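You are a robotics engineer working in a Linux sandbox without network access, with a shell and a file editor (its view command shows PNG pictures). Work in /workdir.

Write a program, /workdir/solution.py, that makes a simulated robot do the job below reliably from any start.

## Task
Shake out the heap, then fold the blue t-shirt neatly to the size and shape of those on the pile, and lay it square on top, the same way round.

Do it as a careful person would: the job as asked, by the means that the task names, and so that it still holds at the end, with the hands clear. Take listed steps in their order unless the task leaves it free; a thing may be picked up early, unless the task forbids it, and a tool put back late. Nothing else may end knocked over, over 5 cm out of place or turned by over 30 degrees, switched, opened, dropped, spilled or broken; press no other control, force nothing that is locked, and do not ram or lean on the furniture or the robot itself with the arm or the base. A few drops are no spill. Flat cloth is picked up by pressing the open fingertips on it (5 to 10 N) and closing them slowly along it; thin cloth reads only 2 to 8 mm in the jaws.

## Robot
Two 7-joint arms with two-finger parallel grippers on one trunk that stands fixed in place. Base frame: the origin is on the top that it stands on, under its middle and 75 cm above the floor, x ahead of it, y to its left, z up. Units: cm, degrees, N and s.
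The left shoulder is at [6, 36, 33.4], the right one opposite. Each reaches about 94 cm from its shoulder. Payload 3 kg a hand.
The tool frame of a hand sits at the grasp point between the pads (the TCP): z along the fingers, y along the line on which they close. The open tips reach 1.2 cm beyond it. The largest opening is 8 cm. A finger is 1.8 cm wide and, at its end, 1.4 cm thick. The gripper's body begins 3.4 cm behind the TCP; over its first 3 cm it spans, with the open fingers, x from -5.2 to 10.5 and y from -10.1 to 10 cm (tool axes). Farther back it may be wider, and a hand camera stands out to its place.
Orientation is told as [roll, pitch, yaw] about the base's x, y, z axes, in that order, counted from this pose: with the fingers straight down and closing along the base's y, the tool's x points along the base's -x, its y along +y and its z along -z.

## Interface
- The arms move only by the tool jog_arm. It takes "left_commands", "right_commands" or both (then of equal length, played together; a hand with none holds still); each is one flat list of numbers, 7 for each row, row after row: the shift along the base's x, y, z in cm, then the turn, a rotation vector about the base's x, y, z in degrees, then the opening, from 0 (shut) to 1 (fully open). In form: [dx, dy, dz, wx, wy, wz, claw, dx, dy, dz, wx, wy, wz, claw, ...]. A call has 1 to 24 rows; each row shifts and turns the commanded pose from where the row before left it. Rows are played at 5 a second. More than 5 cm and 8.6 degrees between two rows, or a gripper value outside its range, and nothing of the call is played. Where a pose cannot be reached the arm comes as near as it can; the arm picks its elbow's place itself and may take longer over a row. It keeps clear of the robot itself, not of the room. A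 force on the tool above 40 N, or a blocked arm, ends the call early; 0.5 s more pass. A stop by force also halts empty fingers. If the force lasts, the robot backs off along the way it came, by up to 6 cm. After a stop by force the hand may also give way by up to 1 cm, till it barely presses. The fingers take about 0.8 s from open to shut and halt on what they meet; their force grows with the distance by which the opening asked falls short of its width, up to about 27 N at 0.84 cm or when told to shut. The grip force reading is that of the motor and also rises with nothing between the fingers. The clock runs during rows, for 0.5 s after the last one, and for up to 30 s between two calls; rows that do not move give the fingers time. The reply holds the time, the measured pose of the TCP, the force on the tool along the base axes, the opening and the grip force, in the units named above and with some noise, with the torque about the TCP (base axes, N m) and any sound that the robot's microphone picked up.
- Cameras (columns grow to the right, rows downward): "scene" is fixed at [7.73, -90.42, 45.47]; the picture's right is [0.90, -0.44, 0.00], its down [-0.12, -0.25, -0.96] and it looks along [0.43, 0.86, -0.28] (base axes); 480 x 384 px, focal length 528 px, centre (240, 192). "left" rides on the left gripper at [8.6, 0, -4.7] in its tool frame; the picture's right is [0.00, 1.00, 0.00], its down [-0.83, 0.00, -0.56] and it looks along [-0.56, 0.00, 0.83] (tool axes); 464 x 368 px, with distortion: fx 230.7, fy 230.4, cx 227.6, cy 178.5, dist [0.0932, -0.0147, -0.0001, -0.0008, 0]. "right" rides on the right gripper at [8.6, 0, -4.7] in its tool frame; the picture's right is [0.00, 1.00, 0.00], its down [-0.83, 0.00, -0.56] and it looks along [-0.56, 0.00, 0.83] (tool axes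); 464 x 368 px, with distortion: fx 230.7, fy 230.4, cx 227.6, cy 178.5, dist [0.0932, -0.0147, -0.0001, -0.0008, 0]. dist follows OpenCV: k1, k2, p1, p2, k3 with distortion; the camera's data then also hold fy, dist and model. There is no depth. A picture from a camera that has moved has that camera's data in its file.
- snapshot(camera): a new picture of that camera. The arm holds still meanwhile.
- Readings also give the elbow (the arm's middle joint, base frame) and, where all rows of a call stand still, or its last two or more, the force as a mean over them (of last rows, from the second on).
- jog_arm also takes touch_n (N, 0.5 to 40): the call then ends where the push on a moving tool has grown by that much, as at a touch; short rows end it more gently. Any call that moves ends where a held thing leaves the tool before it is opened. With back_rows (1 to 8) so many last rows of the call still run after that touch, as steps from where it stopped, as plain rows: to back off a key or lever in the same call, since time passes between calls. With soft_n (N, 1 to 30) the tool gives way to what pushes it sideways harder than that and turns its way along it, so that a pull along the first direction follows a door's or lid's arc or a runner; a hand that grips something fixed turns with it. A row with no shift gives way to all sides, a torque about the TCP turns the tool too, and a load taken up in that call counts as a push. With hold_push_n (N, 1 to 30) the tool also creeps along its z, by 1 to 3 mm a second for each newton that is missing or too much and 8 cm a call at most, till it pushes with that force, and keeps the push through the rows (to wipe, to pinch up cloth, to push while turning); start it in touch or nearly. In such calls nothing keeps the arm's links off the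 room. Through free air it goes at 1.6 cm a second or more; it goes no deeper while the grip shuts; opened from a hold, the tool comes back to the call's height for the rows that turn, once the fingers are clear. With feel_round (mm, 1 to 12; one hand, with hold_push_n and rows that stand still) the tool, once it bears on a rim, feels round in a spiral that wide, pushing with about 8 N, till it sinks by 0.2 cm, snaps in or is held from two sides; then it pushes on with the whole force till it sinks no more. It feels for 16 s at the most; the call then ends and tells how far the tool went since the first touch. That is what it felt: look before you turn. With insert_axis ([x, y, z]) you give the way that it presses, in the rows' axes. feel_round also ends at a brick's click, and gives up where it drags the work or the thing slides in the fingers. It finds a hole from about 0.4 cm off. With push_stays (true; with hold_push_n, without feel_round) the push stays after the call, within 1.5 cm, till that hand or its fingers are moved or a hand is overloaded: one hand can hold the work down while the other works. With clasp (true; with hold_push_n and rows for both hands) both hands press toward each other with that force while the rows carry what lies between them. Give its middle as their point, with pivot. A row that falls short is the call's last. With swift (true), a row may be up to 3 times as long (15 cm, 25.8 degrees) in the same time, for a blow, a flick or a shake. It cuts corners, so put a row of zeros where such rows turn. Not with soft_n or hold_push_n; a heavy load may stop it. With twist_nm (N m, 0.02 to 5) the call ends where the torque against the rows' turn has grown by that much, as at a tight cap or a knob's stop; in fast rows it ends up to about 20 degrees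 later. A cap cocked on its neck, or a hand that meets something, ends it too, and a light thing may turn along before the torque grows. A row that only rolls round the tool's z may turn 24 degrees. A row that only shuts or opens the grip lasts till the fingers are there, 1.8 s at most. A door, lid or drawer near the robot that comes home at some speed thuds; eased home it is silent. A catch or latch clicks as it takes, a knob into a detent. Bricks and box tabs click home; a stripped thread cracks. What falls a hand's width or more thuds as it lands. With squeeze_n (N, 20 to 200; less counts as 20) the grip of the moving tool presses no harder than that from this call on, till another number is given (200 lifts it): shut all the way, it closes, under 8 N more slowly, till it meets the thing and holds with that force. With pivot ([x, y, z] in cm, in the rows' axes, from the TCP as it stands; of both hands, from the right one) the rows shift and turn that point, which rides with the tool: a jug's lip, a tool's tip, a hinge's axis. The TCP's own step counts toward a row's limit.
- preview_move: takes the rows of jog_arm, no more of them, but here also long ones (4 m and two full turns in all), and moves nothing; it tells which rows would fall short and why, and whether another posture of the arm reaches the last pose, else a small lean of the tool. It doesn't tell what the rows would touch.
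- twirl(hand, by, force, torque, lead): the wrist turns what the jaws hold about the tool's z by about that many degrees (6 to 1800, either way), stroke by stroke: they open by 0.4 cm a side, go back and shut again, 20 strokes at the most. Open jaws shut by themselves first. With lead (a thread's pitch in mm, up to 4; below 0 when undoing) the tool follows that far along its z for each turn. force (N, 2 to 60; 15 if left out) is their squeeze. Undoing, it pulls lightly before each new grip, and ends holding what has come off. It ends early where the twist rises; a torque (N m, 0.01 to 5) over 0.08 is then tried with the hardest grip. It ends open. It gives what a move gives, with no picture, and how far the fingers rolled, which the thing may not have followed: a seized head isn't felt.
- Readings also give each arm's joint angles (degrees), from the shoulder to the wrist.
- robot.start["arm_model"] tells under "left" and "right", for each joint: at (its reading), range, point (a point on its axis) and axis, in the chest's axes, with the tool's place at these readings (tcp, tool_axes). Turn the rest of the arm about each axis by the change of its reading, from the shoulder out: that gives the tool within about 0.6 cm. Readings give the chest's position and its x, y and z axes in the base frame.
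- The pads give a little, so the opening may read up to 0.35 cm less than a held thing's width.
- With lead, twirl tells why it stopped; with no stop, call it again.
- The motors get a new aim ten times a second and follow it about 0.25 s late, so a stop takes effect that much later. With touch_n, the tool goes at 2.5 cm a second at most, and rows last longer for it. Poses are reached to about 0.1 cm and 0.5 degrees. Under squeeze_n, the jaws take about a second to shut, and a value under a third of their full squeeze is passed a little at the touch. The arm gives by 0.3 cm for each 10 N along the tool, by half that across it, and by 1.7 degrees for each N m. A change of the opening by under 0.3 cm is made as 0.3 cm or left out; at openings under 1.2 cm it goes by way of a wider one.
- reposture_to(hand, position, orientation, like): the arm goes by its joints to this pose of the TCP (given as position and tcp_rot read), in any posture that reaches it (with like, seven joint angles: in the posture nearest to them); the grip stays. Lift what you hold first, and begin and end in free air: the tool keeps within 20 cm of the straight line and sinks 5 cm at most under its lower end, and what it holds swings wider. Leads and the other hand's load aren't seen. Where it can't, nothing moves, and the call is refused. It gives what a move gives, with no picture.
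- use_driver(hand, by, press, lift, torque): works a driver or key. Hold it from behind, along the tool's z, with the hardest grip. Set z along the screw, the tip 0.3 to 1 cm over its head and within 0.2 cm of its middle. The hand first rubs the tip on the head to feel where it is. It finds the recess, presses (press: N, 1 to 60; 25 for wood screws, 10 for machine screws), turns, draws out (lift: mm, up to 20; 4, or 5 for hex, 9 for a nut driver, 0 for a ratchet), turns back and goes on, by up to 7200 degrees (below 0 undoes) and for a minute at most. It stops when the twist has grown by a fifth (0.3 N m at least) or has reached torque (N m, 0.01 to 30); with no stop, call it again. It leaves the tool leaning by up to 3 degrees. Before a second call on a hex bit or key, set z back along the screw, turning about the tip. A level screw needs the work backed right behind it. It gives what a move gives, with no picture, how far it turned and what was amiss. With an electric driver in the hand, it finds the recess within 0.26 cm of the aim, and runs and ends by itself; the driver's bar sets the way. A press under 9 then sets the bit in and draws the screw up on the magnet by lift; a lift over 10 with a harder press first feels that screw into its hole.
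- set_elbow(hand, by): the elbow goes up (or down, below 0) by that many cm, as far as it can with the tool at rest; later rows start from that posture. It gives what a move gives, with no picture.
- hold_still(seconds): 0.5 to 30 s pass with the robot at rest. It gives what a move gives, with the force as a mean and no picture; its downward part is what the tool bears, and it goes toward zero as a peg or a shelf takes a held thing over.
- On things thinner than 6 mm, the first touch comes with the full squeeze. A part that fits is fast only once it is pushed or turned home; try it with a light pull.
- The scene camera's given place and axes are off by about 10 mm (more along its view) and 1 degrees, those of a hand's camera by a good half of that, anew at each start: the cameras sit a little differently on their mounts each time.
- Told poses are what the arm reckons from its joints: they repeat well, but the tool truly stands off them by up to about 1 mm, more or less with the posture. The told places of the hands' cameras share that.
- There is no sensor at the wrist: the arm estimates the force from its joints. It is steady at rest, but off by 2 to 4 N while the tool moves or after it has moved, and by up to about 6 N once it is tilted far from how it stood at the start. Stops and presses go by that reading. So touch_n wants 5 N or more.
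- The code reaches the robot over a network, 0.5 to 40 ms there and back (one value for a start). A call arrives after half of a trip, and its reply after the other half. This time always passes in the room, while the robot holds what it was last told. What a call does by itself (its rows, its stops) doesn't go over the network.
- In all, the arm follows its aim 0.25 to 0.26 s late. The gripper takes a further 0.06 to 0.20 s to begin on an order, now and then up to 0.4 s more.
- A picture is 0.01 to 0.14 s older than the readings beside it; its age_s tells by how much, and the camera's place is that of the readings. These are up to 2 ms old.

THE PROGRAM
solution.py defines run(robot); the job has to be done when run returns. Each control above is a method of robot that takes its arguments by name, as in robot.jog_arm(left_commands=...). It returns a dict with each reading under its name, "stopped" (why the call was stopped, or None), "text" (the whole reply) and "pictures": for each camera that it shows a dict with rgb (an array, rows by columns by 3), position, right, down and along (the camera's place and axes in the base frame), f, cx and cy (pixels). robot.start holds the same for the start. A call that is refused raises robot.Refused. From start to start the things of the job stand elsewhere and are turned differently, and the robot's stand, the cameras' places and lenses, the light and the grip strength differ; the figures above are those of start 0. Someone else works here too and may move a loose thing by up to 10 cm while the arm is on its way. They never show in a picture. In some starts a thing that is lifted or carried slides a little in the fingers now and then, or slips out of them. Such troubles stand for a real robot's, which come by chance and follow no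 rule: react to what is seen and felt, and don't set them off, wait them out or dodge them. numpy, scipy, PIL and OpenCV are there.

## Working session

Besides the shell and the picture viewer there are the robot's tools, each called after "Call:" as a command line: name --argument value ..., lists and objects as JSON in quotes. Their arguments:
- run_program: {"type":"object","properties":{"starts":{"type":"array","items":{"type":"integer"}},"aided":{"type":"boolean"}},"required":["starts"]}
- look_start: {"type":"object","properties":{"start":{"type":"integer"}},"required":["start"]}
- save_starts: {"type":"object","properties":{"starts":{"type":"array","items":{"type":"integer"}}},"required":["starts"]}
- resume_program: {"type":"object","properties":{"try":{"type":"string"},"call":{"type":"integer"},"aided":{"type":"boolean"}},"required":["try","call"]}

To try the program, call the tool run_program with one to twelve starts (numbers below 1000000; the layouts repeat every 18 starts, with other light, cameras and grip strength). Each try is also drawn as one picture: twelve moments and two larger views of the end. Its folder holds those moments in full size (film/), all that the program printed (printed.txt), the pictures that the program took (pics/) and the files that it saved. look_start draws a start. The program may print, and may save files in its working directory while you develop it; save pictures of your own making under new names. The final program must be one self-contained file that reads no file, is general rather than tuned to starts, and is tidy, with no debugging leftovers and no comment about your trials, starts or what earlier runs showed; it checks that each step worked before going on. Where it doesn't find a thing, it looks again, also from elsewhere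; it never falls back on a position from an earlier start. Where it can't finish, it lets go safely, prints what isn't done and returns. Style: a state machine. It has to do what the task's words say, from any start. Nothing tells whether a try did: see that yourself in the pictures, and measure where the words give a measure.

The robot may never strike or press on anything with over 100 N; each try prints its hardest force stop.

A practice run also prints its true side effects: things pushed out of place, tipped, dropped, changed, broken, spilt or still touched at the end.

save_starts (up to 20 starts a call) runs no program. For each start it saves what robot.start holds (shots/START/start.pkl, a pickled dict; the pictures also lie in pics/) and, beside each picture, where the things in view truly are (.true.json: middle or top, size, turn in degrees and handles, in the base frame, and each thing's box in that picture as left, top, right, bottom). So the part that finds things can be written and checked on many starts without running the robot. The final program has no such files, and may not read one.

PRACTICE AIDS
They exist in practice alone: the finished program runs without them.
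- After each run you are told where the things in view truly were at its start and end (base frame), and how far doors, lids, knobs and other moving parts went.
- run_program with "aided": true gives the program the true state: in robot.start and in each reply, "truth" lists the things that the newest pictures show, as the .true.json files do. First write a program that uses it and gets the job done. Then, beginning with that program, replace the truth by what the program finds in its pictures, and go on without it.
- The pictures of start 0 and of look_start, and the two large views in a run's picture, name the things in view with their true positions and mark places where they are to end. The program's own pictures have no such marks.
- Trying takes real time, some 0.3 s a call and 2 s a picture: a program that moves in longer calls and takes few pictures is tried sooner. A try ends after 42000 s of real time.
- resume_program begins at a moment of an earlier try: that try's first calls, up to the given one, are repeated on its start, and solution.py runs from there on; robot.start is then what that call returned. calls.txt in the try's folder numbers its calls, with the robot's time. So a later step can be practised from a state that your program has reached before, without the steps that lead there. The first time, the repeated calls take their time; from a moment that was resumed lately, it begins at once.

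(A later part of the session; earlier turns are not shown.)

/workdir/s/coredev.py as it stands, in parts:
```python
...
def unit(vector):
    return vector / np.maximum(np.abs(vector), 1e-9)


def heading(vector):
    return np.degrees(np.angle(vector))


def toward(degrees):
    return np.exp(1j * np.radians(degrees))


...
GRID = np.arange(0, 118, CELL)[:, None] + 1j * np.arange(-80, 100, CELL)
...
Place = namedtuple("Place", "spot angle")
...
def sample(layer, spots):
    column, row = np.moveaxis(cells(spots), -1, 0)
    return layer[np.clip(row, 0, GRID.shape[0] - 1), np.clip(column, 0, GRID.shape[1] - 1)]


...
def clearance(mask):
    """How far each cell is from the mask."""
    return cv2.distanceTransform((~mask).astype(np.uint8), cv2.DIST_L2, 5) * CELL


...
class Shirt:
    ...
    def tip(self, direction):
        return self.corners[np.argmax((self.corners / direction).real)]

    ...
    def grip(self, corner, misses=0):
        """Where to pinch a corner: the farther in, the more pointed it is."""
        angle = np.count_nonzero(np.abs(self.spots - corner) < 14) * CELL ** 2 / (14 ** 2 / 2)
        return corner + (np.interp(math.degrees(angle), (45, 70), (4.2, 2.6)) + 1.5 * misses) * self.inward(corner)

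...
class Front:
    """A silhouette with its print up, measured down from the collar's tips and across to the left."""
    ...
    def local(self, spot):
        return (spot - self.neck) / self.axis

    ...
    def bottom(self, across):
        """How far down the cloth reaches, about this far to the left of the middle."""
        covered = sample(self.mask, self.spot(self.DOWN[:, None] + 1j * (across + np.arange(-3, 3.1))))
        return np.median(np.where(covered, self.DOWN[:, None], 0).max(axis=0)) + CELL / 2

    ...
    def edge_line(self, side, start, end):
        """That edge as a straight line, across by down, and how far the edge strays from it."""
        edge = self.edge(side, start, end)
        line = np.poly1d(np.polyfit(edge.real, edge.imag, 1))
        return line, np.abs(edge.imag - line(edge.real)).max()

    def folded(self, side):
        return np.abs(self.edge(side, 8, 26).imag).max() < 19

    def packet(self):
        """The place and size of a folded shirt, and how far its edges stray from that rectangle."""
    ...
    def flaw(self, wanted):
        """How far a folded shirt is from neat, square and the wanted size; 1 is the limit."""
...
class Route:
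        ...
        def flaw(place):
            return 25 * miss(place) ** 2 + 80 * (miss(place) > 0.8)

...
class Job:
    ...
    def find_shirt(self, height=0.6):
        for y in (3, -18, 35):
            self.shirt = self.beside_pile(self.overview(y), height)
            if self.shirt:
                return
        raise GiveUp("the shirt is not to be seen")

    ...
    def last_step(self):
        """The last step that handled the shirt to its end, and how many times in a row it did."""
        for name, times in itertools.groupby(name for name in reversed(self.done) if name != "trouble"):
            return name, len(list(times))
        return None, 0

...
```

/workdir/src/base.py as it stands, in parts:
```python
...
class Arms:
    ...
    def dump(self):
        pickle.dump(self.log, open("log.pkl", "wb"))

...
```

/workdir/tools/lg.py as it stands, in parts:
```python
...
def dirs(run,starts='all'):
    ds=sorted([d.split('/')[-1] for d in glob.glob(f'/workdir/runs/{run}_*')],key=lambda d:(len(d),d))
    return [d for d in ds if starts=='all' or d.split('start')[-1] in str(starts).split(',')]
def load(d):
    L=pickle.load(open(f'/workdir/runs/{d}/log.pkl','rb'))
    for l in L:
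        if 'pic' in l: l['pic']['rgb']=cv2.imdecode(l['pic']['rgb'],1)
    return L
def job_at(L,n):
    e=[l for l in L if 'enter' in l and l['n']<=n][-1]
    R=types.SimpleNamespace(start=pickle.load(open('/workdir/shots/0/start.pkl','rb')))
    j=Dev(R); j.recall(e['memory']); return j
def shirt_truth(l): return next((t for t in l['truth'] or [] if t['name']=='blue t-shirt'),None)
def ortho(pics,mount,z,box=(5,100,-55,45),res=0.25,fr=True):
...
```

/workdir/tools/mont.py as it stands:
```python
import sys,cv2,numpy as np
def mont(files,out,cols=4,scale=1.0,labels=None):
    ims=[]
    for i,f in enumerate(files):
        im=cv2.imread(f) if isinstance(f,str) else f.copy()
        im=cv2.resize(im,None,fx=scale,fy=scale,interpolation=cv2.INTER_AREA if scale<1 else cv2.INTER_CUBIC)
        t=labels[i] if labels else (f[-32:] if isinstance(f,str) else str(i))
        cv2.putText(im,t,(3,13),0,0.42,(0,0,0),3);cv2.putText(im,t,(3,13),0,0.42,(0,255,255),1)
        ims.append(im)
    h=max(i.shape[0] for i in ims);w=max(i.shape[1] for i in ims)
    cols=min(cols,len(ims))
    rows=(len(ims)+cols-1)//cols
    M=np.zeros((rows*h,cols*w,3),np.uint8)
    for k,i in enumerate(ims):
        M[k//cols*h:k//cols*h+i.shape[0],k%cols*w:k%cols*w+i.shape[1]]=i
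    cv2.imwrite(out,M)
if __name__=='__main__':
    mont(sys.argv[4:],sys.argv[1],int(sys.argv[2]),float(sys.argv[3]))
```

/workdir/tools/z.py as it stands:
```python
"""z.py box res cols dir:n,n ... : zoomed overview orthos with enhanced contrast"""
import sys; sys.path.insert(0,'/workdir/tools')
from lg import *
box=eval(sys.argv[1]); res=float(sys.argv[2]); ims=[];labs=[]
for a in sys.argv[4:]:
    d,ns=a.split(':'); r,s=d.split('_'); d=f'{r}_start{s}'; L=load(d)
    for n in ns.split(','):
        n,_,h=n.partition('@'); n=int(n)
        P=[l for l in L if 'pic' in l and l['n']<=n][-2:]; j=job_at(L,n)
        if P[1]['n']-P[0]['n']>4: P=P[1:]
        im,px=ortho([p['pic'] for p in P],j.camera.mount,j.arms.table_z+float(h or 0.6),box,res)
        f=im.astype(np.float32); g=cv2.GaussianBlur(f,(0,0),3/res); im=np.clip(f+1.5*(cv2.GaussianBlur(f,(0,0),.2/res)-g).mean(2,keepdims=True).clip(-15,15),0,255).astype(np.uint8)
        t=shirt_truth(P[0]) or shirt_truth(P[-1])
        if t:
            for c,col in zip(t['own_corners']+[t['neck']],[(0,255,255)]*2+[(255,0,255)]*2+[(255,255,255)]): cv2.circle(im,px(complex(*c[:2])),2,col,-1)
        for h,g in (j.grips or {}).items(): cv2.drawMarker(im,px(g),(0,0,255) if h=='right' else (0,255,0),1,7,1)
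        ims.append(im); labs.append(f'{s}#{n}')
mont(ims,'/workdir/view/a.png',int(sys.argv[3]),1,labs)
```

View /workdir/view/b.png

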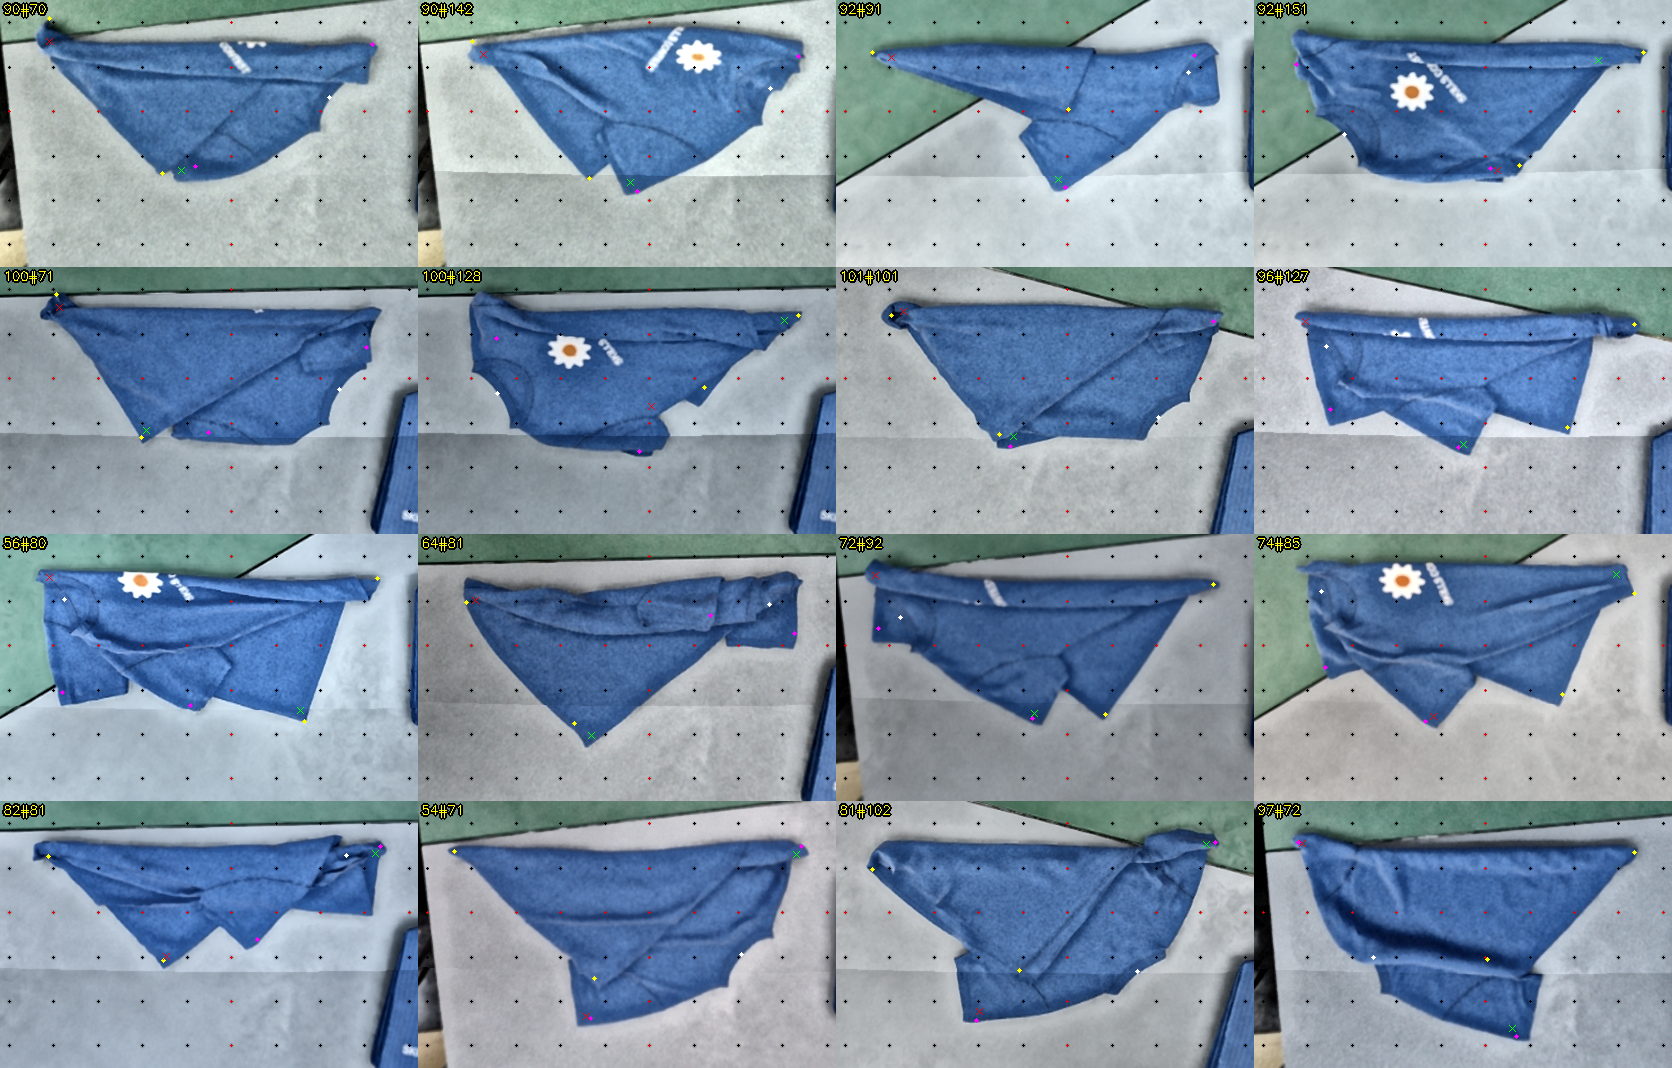

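```bash
cd /workdir; cat > tools/states.py <<'P'
"""collects masks of all assess states into /workdir/view/states.pkl"""
import sys; sys.path.insert(0,'/workdir/tools')
from lg import *
S=[]
for r in sys.argv[1].split(','):
  for d in dirs(r):
    try: L=load(d)
    except Exception as e: print(d,e); continue
    for i,l in enumerate(L):
        if l.get('enter')=='assess' and i+2<len(L) and 'pic' in L[i+2]:
            j=job_at(L,l['n']); P=[L[i+1]['pic'],L[i+2]['pic']]; j.overview=lambda y=0:P
            nm=j.last_step()[0]
            if not nm: continue
            j.find_shirt()
            if j.held is None: j.held=[j.shirt.grip(j.shirt.tip(toward(a))) for a in ((125,-125) if nm=='spread' else (40,-40))]
            S.append(dict(name=f"{d.split('start')[1]}#{L[i+2]['n']}",last=nm,done=list(j.done),mask=np.packbits(j.shirt.mask),held=j.held,print=j.shirt.print and tuple(j.shirt.print),face=j.shirt.face_up,truth=shirt_truth(L[i+1]),im=ortho(P,j.camera.mount,j.arms.table_z+0.6,(5,100,-50,45),0.45)[0]))
pickle.dump(S,open('/workdir/view/states.pkl','wb')); print(len(S))
P
python3 tools/states.py 027,028,029
cat > tools/fit.py <<'P'
import sys,time; sys.path.insert(0,'/workdir/tools')
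from lg import *
HALF=np.array([2.5,7.5j,4.5+22j,15.5+36.5j,28.5+29.5j,24.5+24j,67.5+24j])-33
OUT=np.append(HALF,HALF[:0:-1].conj())
PAT=cv2.fillPoly(np.zeros((400,400),np.uint8),[np.round(np.c_[OUT.imag,OUT.real]+200).astype(np.int32)],1)>0
def fit(mask,held):
    sp=GRID[mask]; a,b=held; ax=unit(a-b); mid=sp.mean()
    if ((mid-b)/ax).imag<0: ax=-ax
    mirror=lambda p:b+ax*((p-b)/ax).conj()
    G=GRID[::8,::8]; G=G[(((G-b)/ax).imag>0)&(sample(clearance(mask),G)<15)]; m=sample(mask,G); both=np.array([G,mirror(G)])
    def score(c,ang):
        q=(both-c[:,None,None])*toward(-ang)+200.5+200.5j
        t=PAT[q.real.astype(int),q.imag.astype(int)].any(1)
        return (t&m).sum(1)/(t|m).sum(1)
    best=(0,)
    off=(np.arange(-9,10,3)[:,None]+1j*np.arange(-21,7,3)).ravel()
    for ang in range(0,360,8):
        c=mid+ax*off; s=score(c,ang); best=max(best,(s.max(),ang,c[s.argmax()]),key=lambda x:x[0])
    f=lambda p:np.where(((p-b)/ax).imag<0,mirror(p),p)
    return best,f
S=[s for s in pickle.load(open('/workdir/view/states.pkl','rb')) if s['last'] in sys.argv[1].split(',')]
ims=[];labs=[]
px=lambda s:(int(round((s.imag+50)/.45)),int(round((s.real-5)/.45)))
for s in S:
    mask=np.unpackbits(s['mask'])[:GRID.size].reshape(GRID.shape)>0
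    t=time.time(); (sc,ang,c),f=fit(mask,s['held']); t=time.time()-t
    im=s['im'].copy(); o=c+toward(ang)*OUT; o=f(np.linspace(o,np.roll(o,-1),30).T.ravel())
    cv2.polylines(im,[np.array([px(p) for p in o])],True,(0,255,0),1)
    if s['truth']:
        for cc,col in zip(s['truth']['own_corners']+[s['truth']['neck']],[(0,255,255)]*2+[(255,0,255)]*2+[(255,255,255)]): cv2.circle(im,px(complex(*cc[:2])),2,col,-1)
    for k,col in ((6,(0,255,255)),(7,(0,255,255)),(3,(255,0,255)),(10,(255,0,255))): cv2.circle(im,px(complex(f(c+toward(ang)*OUT[k]))),5,col,1)
    ims.append(im); labs.append(f"{s['name']} {sc:.2f}")
print(t); mont(ims,'/workdir/view/'+sys.argv[2]+'.png',8,1,labs)
P
python3 tools/fit.py spread a; python3 tools/fit.py lay_flat,turn_over b
```

```text
165
0.0232694149017334
0.024323701858520508
```

View /workdir/view/a.png

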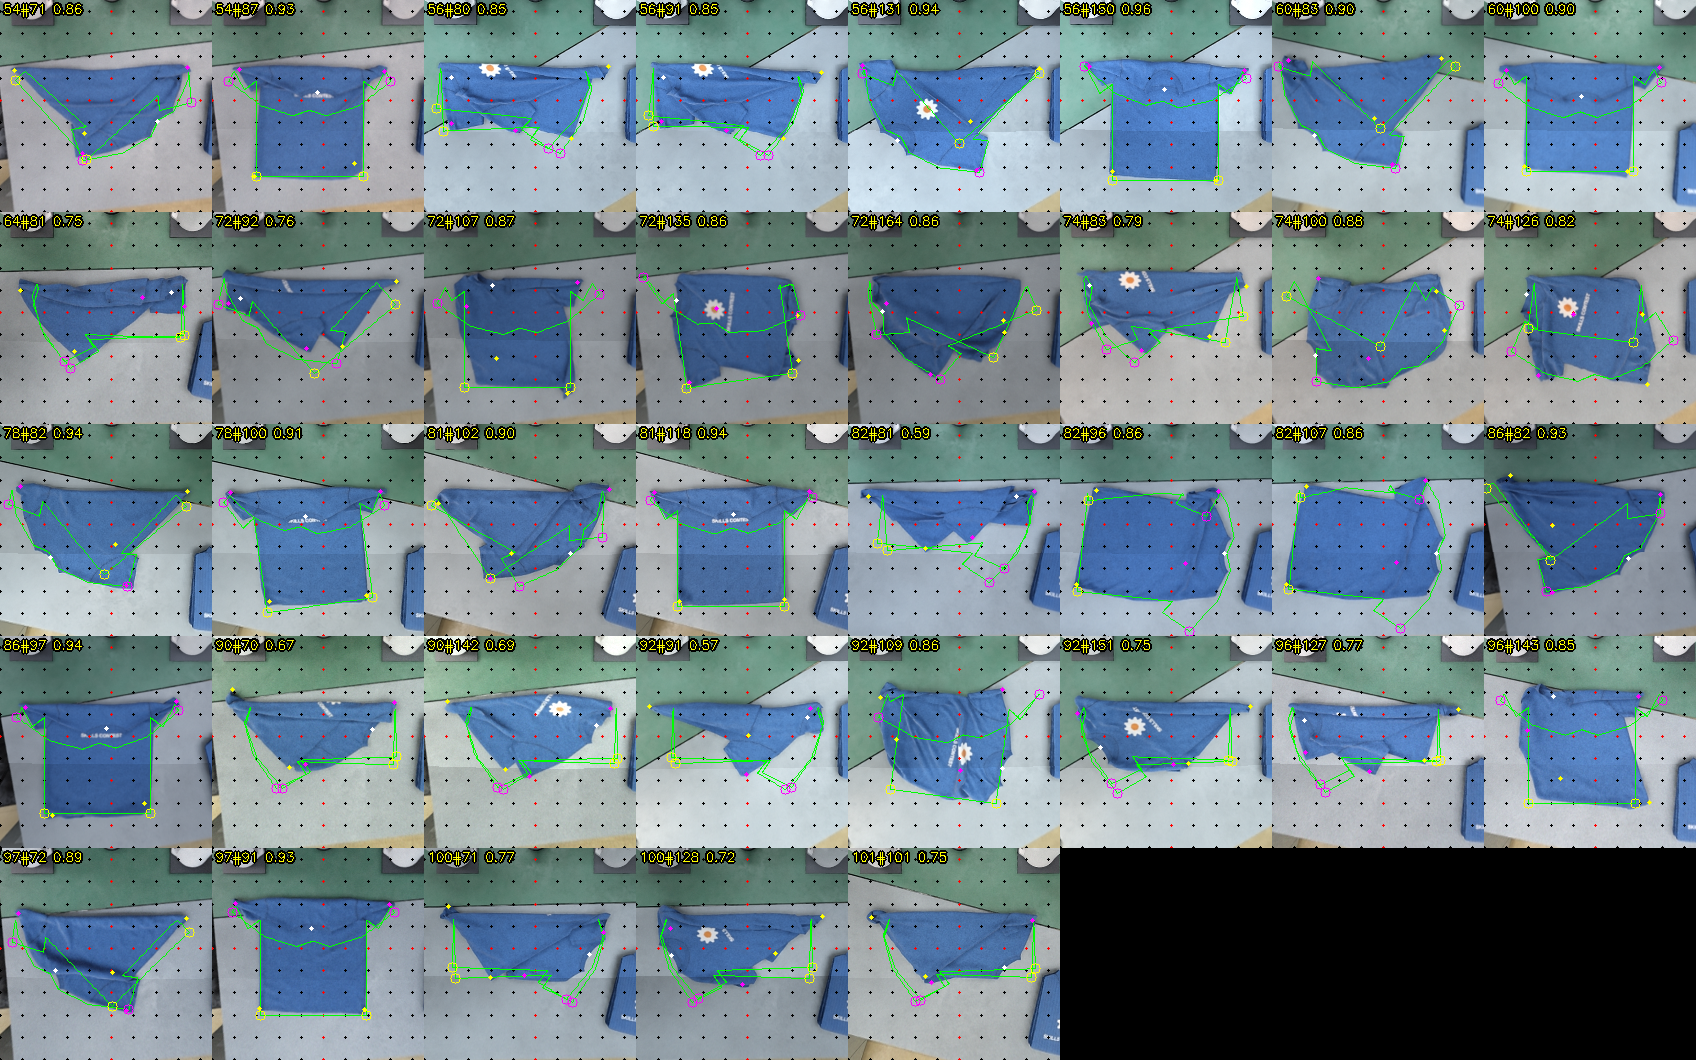

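View /workdir/view/b.png

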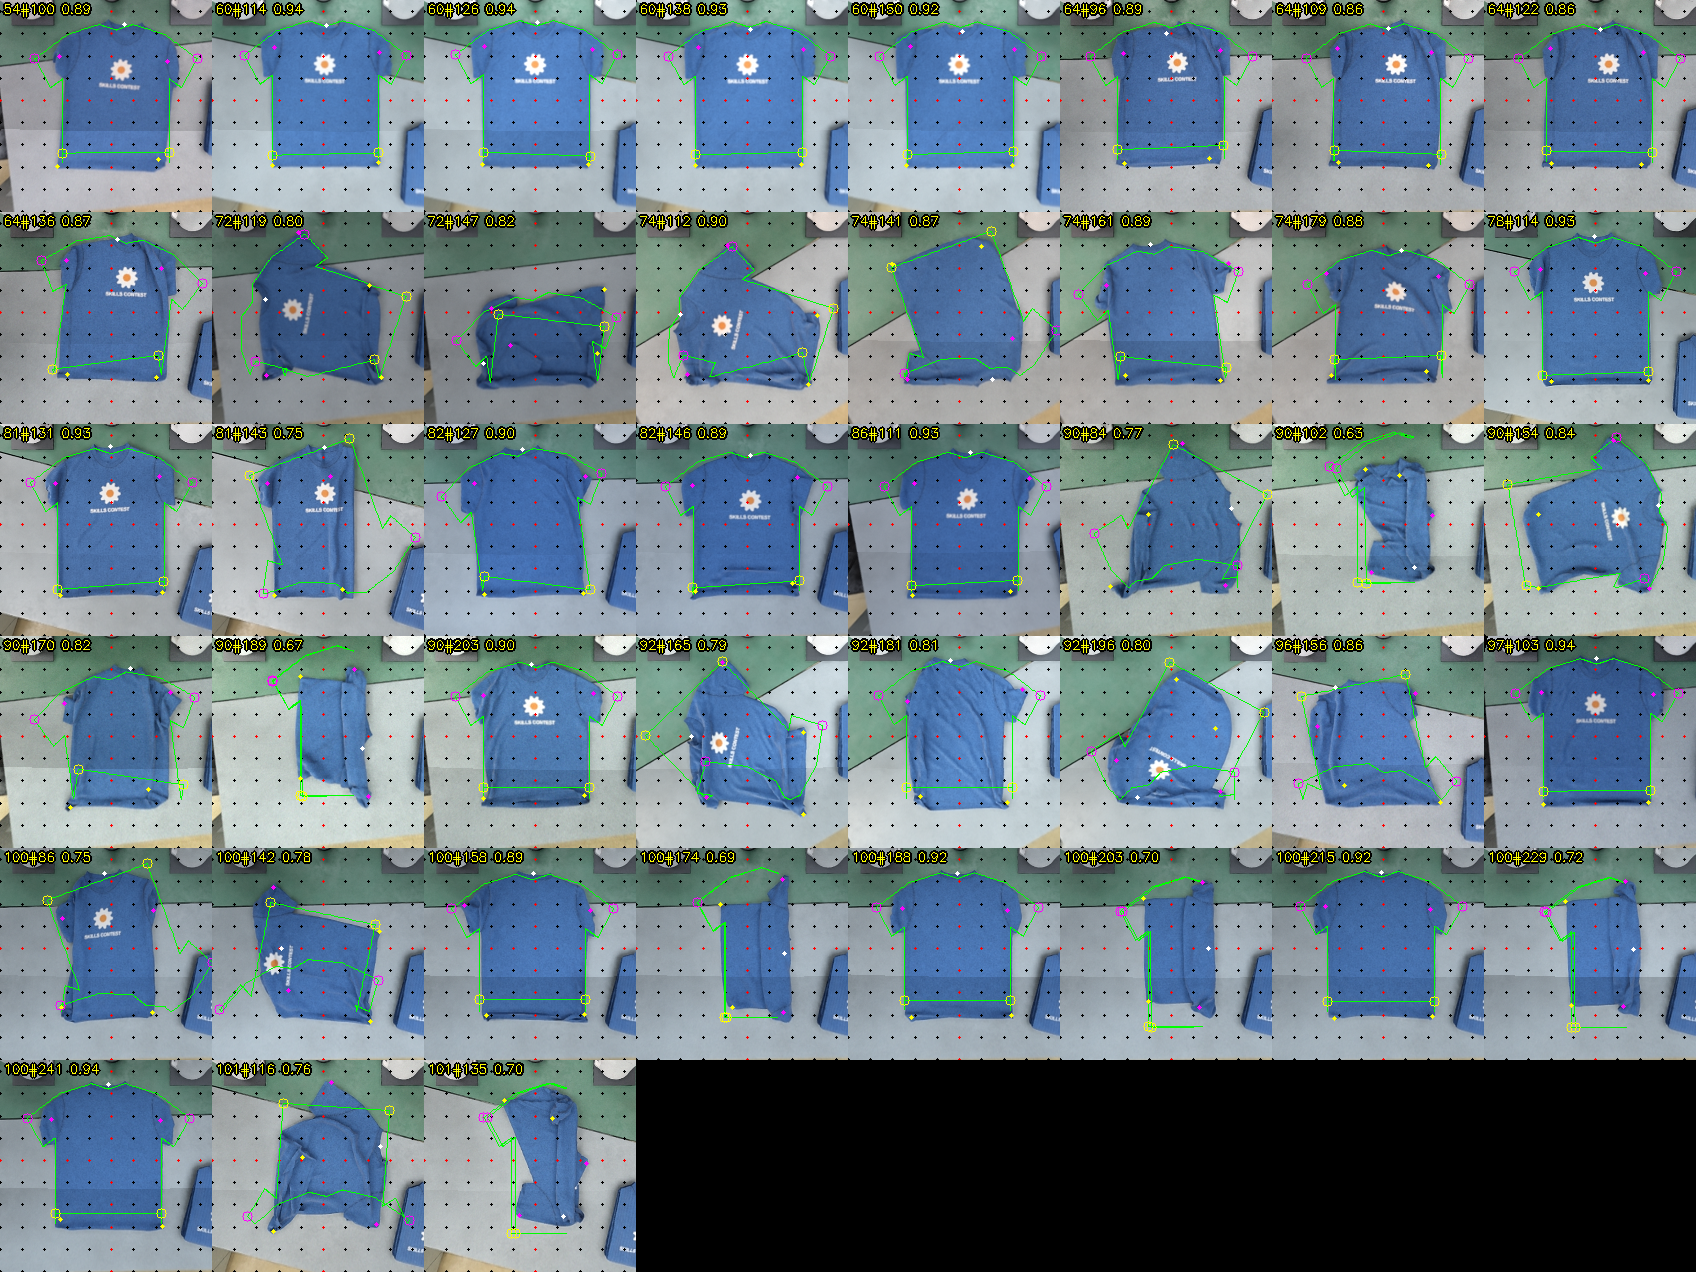

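```bash
cd /workdir; grep -E "STATE (fold|assess|shake|fetch)|FLAW|PARAM" runs/029_start90/notes.txt | tail -12 | cut -c1-150; python3 tools/z.py "(10,92,-36,36)" 0.17 4 029_90:203,215,227,238@1.5 029_97:103,114,127,138@1.5
```

```text
STATE assess after #136 t=253 grips= pile=[(56.6, 55.8), -5.0]
STATE assess after #148 t=278 grips= pile=[(56.6, 55.8), -5.0]
STATE assess after #164 t=315 grips= pile=[(56.6, 55.8), -5.0]
STATE assess after #183 t=356 grips= pile=[(56.6, 55.8), -5.0]
STATE assess after #197 t=382 grips= pile=[(56.6, 55.8), -5.0]
STATE fold_side after #203 t=386 grips={'left': (78.6, 13.7), 'right': (22.1, 12.0)} pile=[(56.6, 55.8), -5.0]
STATE assess after #209 t=411 grips= pile=[(56.6, 55.8), -5.0]
STATE fold_side after #216 t=418 grips={'right': (79.4, -12.2), 'left': (22.6, -15.1)} pile=[(56.6, 55.8), -5.0]
STATE assess after #221 t=437 grips= pile=[(56.6, 55.8), -5.0]
STATE fold_bottom after #227 t=442 grips={'left': (53.4, 10.4), 'right': (54.2, -12.8)} pile=[(56.6, 55.8), -5.0]
STATE assess after #232 t=456 grips= pile=[(56.6, 55.8), -5.0]
STATE shake after #238 t=460 grips={'left': (53.4, 10.4), 'right': (54.2, -12.8)} pile=[(56.6, 55.8), -5.0]
```

View /workdir/view/a.png

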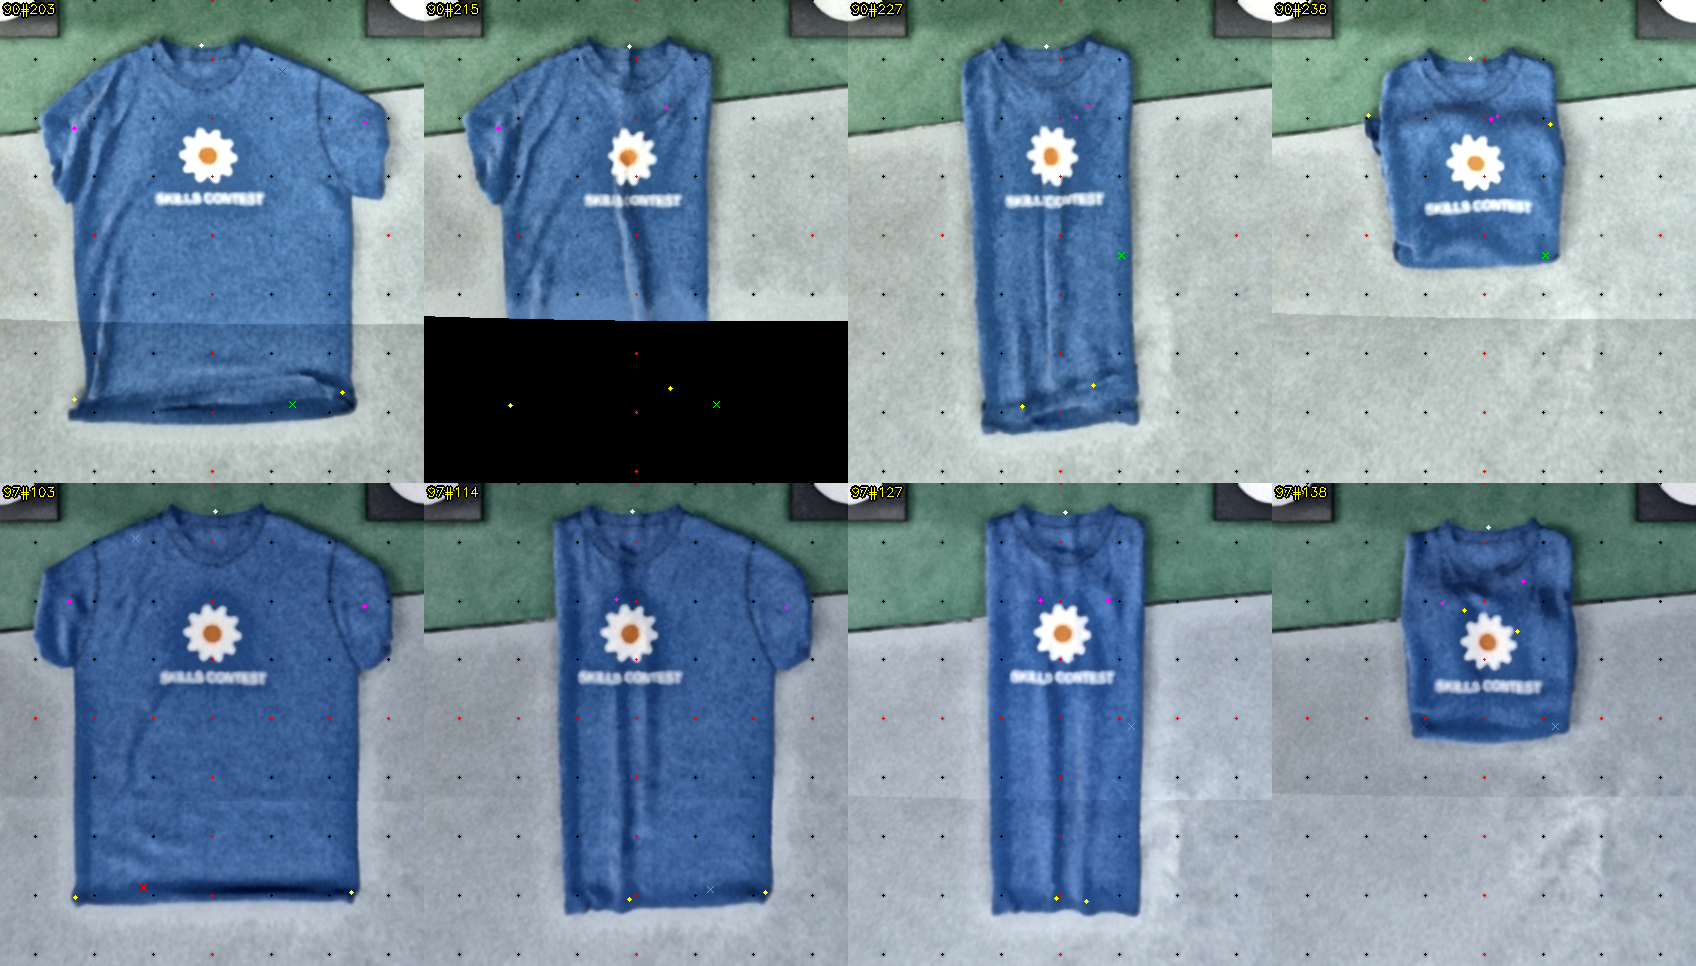

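```bash
cd /workdir; cat > tools/flat.py <<'P'
import sys; sys.path.insert(0,'/workdir/tools')
from lg import *
for s in pickle.load(open('/workdir/view/states.pkl','rb')):
    if s['last'] not in ('lay_flat','fold_side','fold_bottom') or not s['print']: continue
    mask=np.unpackbits(s['mask'])[:GRID.size].reshape(GRID.shape)>0
    f=Front(mask,Place(*s['print']))
    if abs(heading(f.axis))>15: continue
    o=f"{s['name']:8s} {s['last']:11s} ax {heading(f.axis):5.1f} tips {abs(f.tips[0]-f.tips[1]):.1f} emb {rr(f.local(f.emblem))} len {f.length:.1f}"
    if s['last']=='fold_bottom': o+=f" {rr(f.packet())} flaw {f.flaw(36.8+28.2j):.2f}"
    else:
        for side in (1,-1):
            l,st=f.edge_line(side,7 if f.folded(side) else 34,f.length-4); o+=f" | {l(34):5.1f} {l(f.length):5.1f} stray {st:.1f} bot {f.bottom(side*(10 if f.folded(side) else 18)):.1f}"
    print(o)
P
python3 tools/flat.py
```

```text
54#100   lay_flat    ax  -4.4 tips 14.8 emb (21.8, -0.1) len 67.0 |  23.5  23.0 stray 0.4 bot 66.4 | -25.0 -25.3 stray 0.4 bot 67.9
54#113   fold_side   ax  -3.7 tips 13.9 emb (21.9, -0.0) len 66.4 |  12.9  11.0 stray 0.5 bot 66.7 | -24.6 -25.1 stray 0.3 bot 67.0
54#124   fold_side   ax  -5.0 tips 14.3 emb (21.9, 0.1) len 65.5 |  11.1  12.2 stray 1.0 bot 65.5 | -13.7 -13.9 stray 0.4 bot 68.5
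54#135   fold_bottom ax  -3.8 tips 14.5 emb (21.2, 0.3) len 38.8 [[(34.0, 3.6), -1.2], (38.8, 32.3), 4.2] flaw 3.66
60#114   lay_flat    ax  -2.2 tips 14.5 emb (19.1, -0.4) len 65.2 |  24.8  26.1 stray 0.6 bot 64.6 | -24.2 -22.1 stray 0.3 bot 65.8
60#126   lay_flat    ax  -1.7 tips 14.7 emb (19.5, -0.5) len 65.8 |  25.1  25.7 stray 0.3 bot 65.2 | -24.1 -22.6 stray 0.3 bot 65.8
60#138   lay_flat    ax  -1.1 tips 15.0 emb (18.5, -0.4) len 64.9 |  25.1  25.2 stray 0.4 bot 64.3 | -24.2 -22.7 stray 0.3 bot 65.2
60#150   lay_flat    ax  -1.7 tips 15.0 emb (18.2, -0.6) len 64.6 |  24.9  25.5 stray 0.3 bot 64.0 | -24.3 -22.5 stray 0.3 bot 64.9
64#96    lay_flat    ax   2.9 tips 11.8 emb (17.1, 0.4) len 63.7 |  20.8  18.4 stray 0.6 bot 61.9 | -27.1 -29.1 stray 0.3 bot 63.1
64#109   lay_flat    ax   1.0 tips 11.4 emb (17.9, 0.3) len 64.0 |  20.3  18.1 stray 0.5 bot 63.4 | -28.4 -30.3 stray 0.4 bot 63.4
64#122   lay_flat    ax   1.0 tips 11.9 emb (17.5, 0.4) len 64.0 |  19.9  18.4 stray 0.3 bot 63.1 | -28.7 -30.0 stray 0.3 bot 63.4
64#136   lay_flat    ax  -2.1 tips 9.0 emb (18.3, -0.1) len 64.6 |  19.7  19.2 stray 0.4 bot 63.7 | -29.0 -29.4 stray 0.4 bot 64.6
74#179   lay_flat    ax  -7.0 tips 14.8 emb (20.2, -0.5) len 61.9 |  22.9  22.4 stray 0.4 bot 58.9 | -24.8 -23.9 stray 0.3 bot 63.7
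78#114   lay_flat    ax  -0.1 tips 15.1 emb (22.4, -0.2) len 68.2 |  25.1  26.0 stray 0.2 bot 67.9 | -23.8 -22.6 stray 0.2 bot 68.5
78#125   fold_side   ax  -0.3 tips 14.7 emb (22.3, 0.2) len 68.2 |  14.1  15.4 stray 0.3 bot 68.8 | -23.1 -22.0 stray 0.2 bot 68.5
78#136   fold_side   ax   0.9 tips 14.9 emb (22.2, -0.0) len 68.5 |  14.3  15.1 stray 0.8 bot 69.1 | -13.6 -12.7 stray 0.6 bot 70.3
78#147   fold_bottom ax   3.1 tips 14.8 emb (20.8, -0.4) len 36.1 [[(34.6, -0.4), 3.6], (36.1, 29.7), 3.0] flaw 2.11
81#131   lay_flat    ax   1.7 tips 14.8 emb (22.1, -0.7) len 67.9 |  23.3  23.0 stray 0.3 bot 68.8 | -25.0 -25.1 stray 0.3 bot 68.5
81#143   lay_flat    ax   1.6 tips 14.3 emb (22.1, -0.2) len 68.8 |  12.7  11.8 stray 0.4 bot 69.4 | -24.4 -24.1 stray 0.2 bot 68.2
81#154   fold_side   ax   0.7 tips 14.3 emb (21.7, -0.5) len 67.9 |  13.5  13.3 stray 0.6 bot 68.8 | -14.2 -14.5 stray 0.4 bot 69.1
81#165   fold_bottom ax   3.5 tips 14.6 emb (20.7, -0.4) len 37.0 [[(34.7, -0.7), 4.3], (37.0, 29.9), 1.8] flaw 1.67
82#146   lay_flat    ax  -0.7 tips 15.0 emb (21.7, -0.2) len 64.3 |  22.9  22.2 stray 0.3 bot 64.3 | -25.3 -25.4 stray 0.3 bot 65.2
82#157   fold_side   ax   0.1 tips 13.3 emb (21.5, -0.3) len 64.6 |  12.8  11.4 stray 1.1 bot 64.3 | -25.4 -26.1 stray 0.2 bot 65.5
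82#168   fold_side   ax  -1.0 tips 13.6 emb (21.2, -0.1) len 65.2 |  13.4  12.6 stray 0.9 bot 64.9 | -15.1 -15.8 stray 0.5 bot 66.7
82#179   fold_bottom ax  -0.8 tips 14.2 emb (20.3, 0.1) len 36.4 [[(37.9, 1.0), -1.3], (36.4, 29.5), 1.6] flaw 1.65
86#111   lay_flat    ax  -1.0 tips 15.1 emb (22.6, -0.5) len 67.6 |  23.3  22.8 stray 0.3 bot 66.7 | -25.5 -26.0 stray 0.3 bot 67.9
86#123   fold_side   ax  -2.2 tips 15.1 emb (22.4, 0.0) len 68.2 |  13.2  12.9 stray 0.5 bot 68.2 | -24.9 -24.0 stray 0.3 bot 67.9
90#203   lay_flat    ax   1.7 tips 13.9 emb (19.9, 0.6) len 65.8 |  24.7  23.8 stray 0.5 bot 65.2 | -22.8 -21.3 stray 1.5 bot 64.6
90#216   fold_side   ax   0.3 tips 13.6 emb (20.2, -0.0) len 65.5 |  13.8  13.7 stray 1.1 bot 65.5 | -21.8 -19.1 stray 0.6 bot 66.1
90#227   fold_side   ax   2.5 tips 14.6 emb (20.2, 0.1) len 66.7 |  13.4  12.4 stray 0.7 bot 65.8 | -13.9 -13.3 stray 0.5 bot 66.7
90#238   fold_bottom ax   2.9 tips 14.3 emb (19.6, 0.2) len 37.6 [[(37.0, -2.0), 4.6], (37.6, 30.6), 2.7] flaw 2.34
97#103   lay_flat    ax  -1.2 tips 14.8 emb (21.9, -0.3) len 67.3 |  24.7  25.6 stray 0.5 bot 67.0 | -23.6 -22.8 stray 0.2 bot 68.5
97#114   fold_side   ax  -0.3 tips 14.7 emb (21.8, -0.2) len 68.8 |  24.4  24.1 stray 0.3 bot 67.9 | -12.4 -11.4 stray 0.4 bot 69.1
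97#127   fold_side   ax  -1.3 tips 14.6 emb (21.8, -0.3) len 68.8 |  13.7  13.7 stray 0.4 bot 69.1 | -12.8 -11.5 stray 0.3 bot 69.4
97#138   fold_bottom ax  -0.9 tips 14.9 emb (21.0, -0.2) len 38.2 [[(35.2, 0.9), 0.7], (38.2, 29.1), 1.4] flaw 0.94
100#86   lay_flat    ax   3.6 tips 14.6 emb (21.2, -1.3) len 66.7 |  20.7  19.6 stray 0.5 bot 66.1 | -15.3 -23.0 stray 1.2 bot 67.0
```

```bash
cd /workdir; grep -h PARAM runs/028_start{78,81,82}/notes.txt; python3 tools/z.py "(10,92,-24,24)" 0.17 6 027_54:124 028_78:136 028_81:154 028_82:168 029_90:227 029_97:127 027_54:135@1.5 028_78:147@1.5 028_81:165@1.5 028_82:179@1.5 029_90:238@1.5 029_97:138@1.5; cp view/a.png view/b.png; for s in 78 81 82; do grep -A2 "STATE inspect" runs/028_start$s/notes.txt | cut -c1-200; done; python3 - <<'P'
import sys; sys.path.insert(0,'tools')
from lg import *
ims=[]
for d in ('028_start78','028_start81','028_start82','029_start97'):
    L=load(d); ims+=[l['pic']['rgb'][20:250,90:370,::-1] for l in L if 'pic' in l and l['state']=='inspect'][:1]
mont(ims,'view/a.png',4,1.55,['']*6)
P
```

```text
PARAM 6 17 26
PARAM 9 21 29
PARAM 10 21 22
STATE inspect after #192 t=296 grips={'left': (51.0, 12.4), 'right': (52.0, -11.4)} pile=[(74.0, 2.2), 6.3]
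Traceback (most recent call last):
  File "solution.py", line 1253, in run
STATE inspect after #243 t=386 grips={'left': (51.2, 11.2), 'right': (51.3, -12.5)} pile=[(75.7, 2.0), 7.2]
Traceback (most recent call last):
  File "solution.py", line 1253, in run
STATE inspect after #237 t=402 grips={'left': (54.8, 12.7), 'right': (53.7, -11.8)} pile=[(78.7, -0.1), 1.7]
Traceback (most recent call last):
  File "solution.py", line 1253, in run
```

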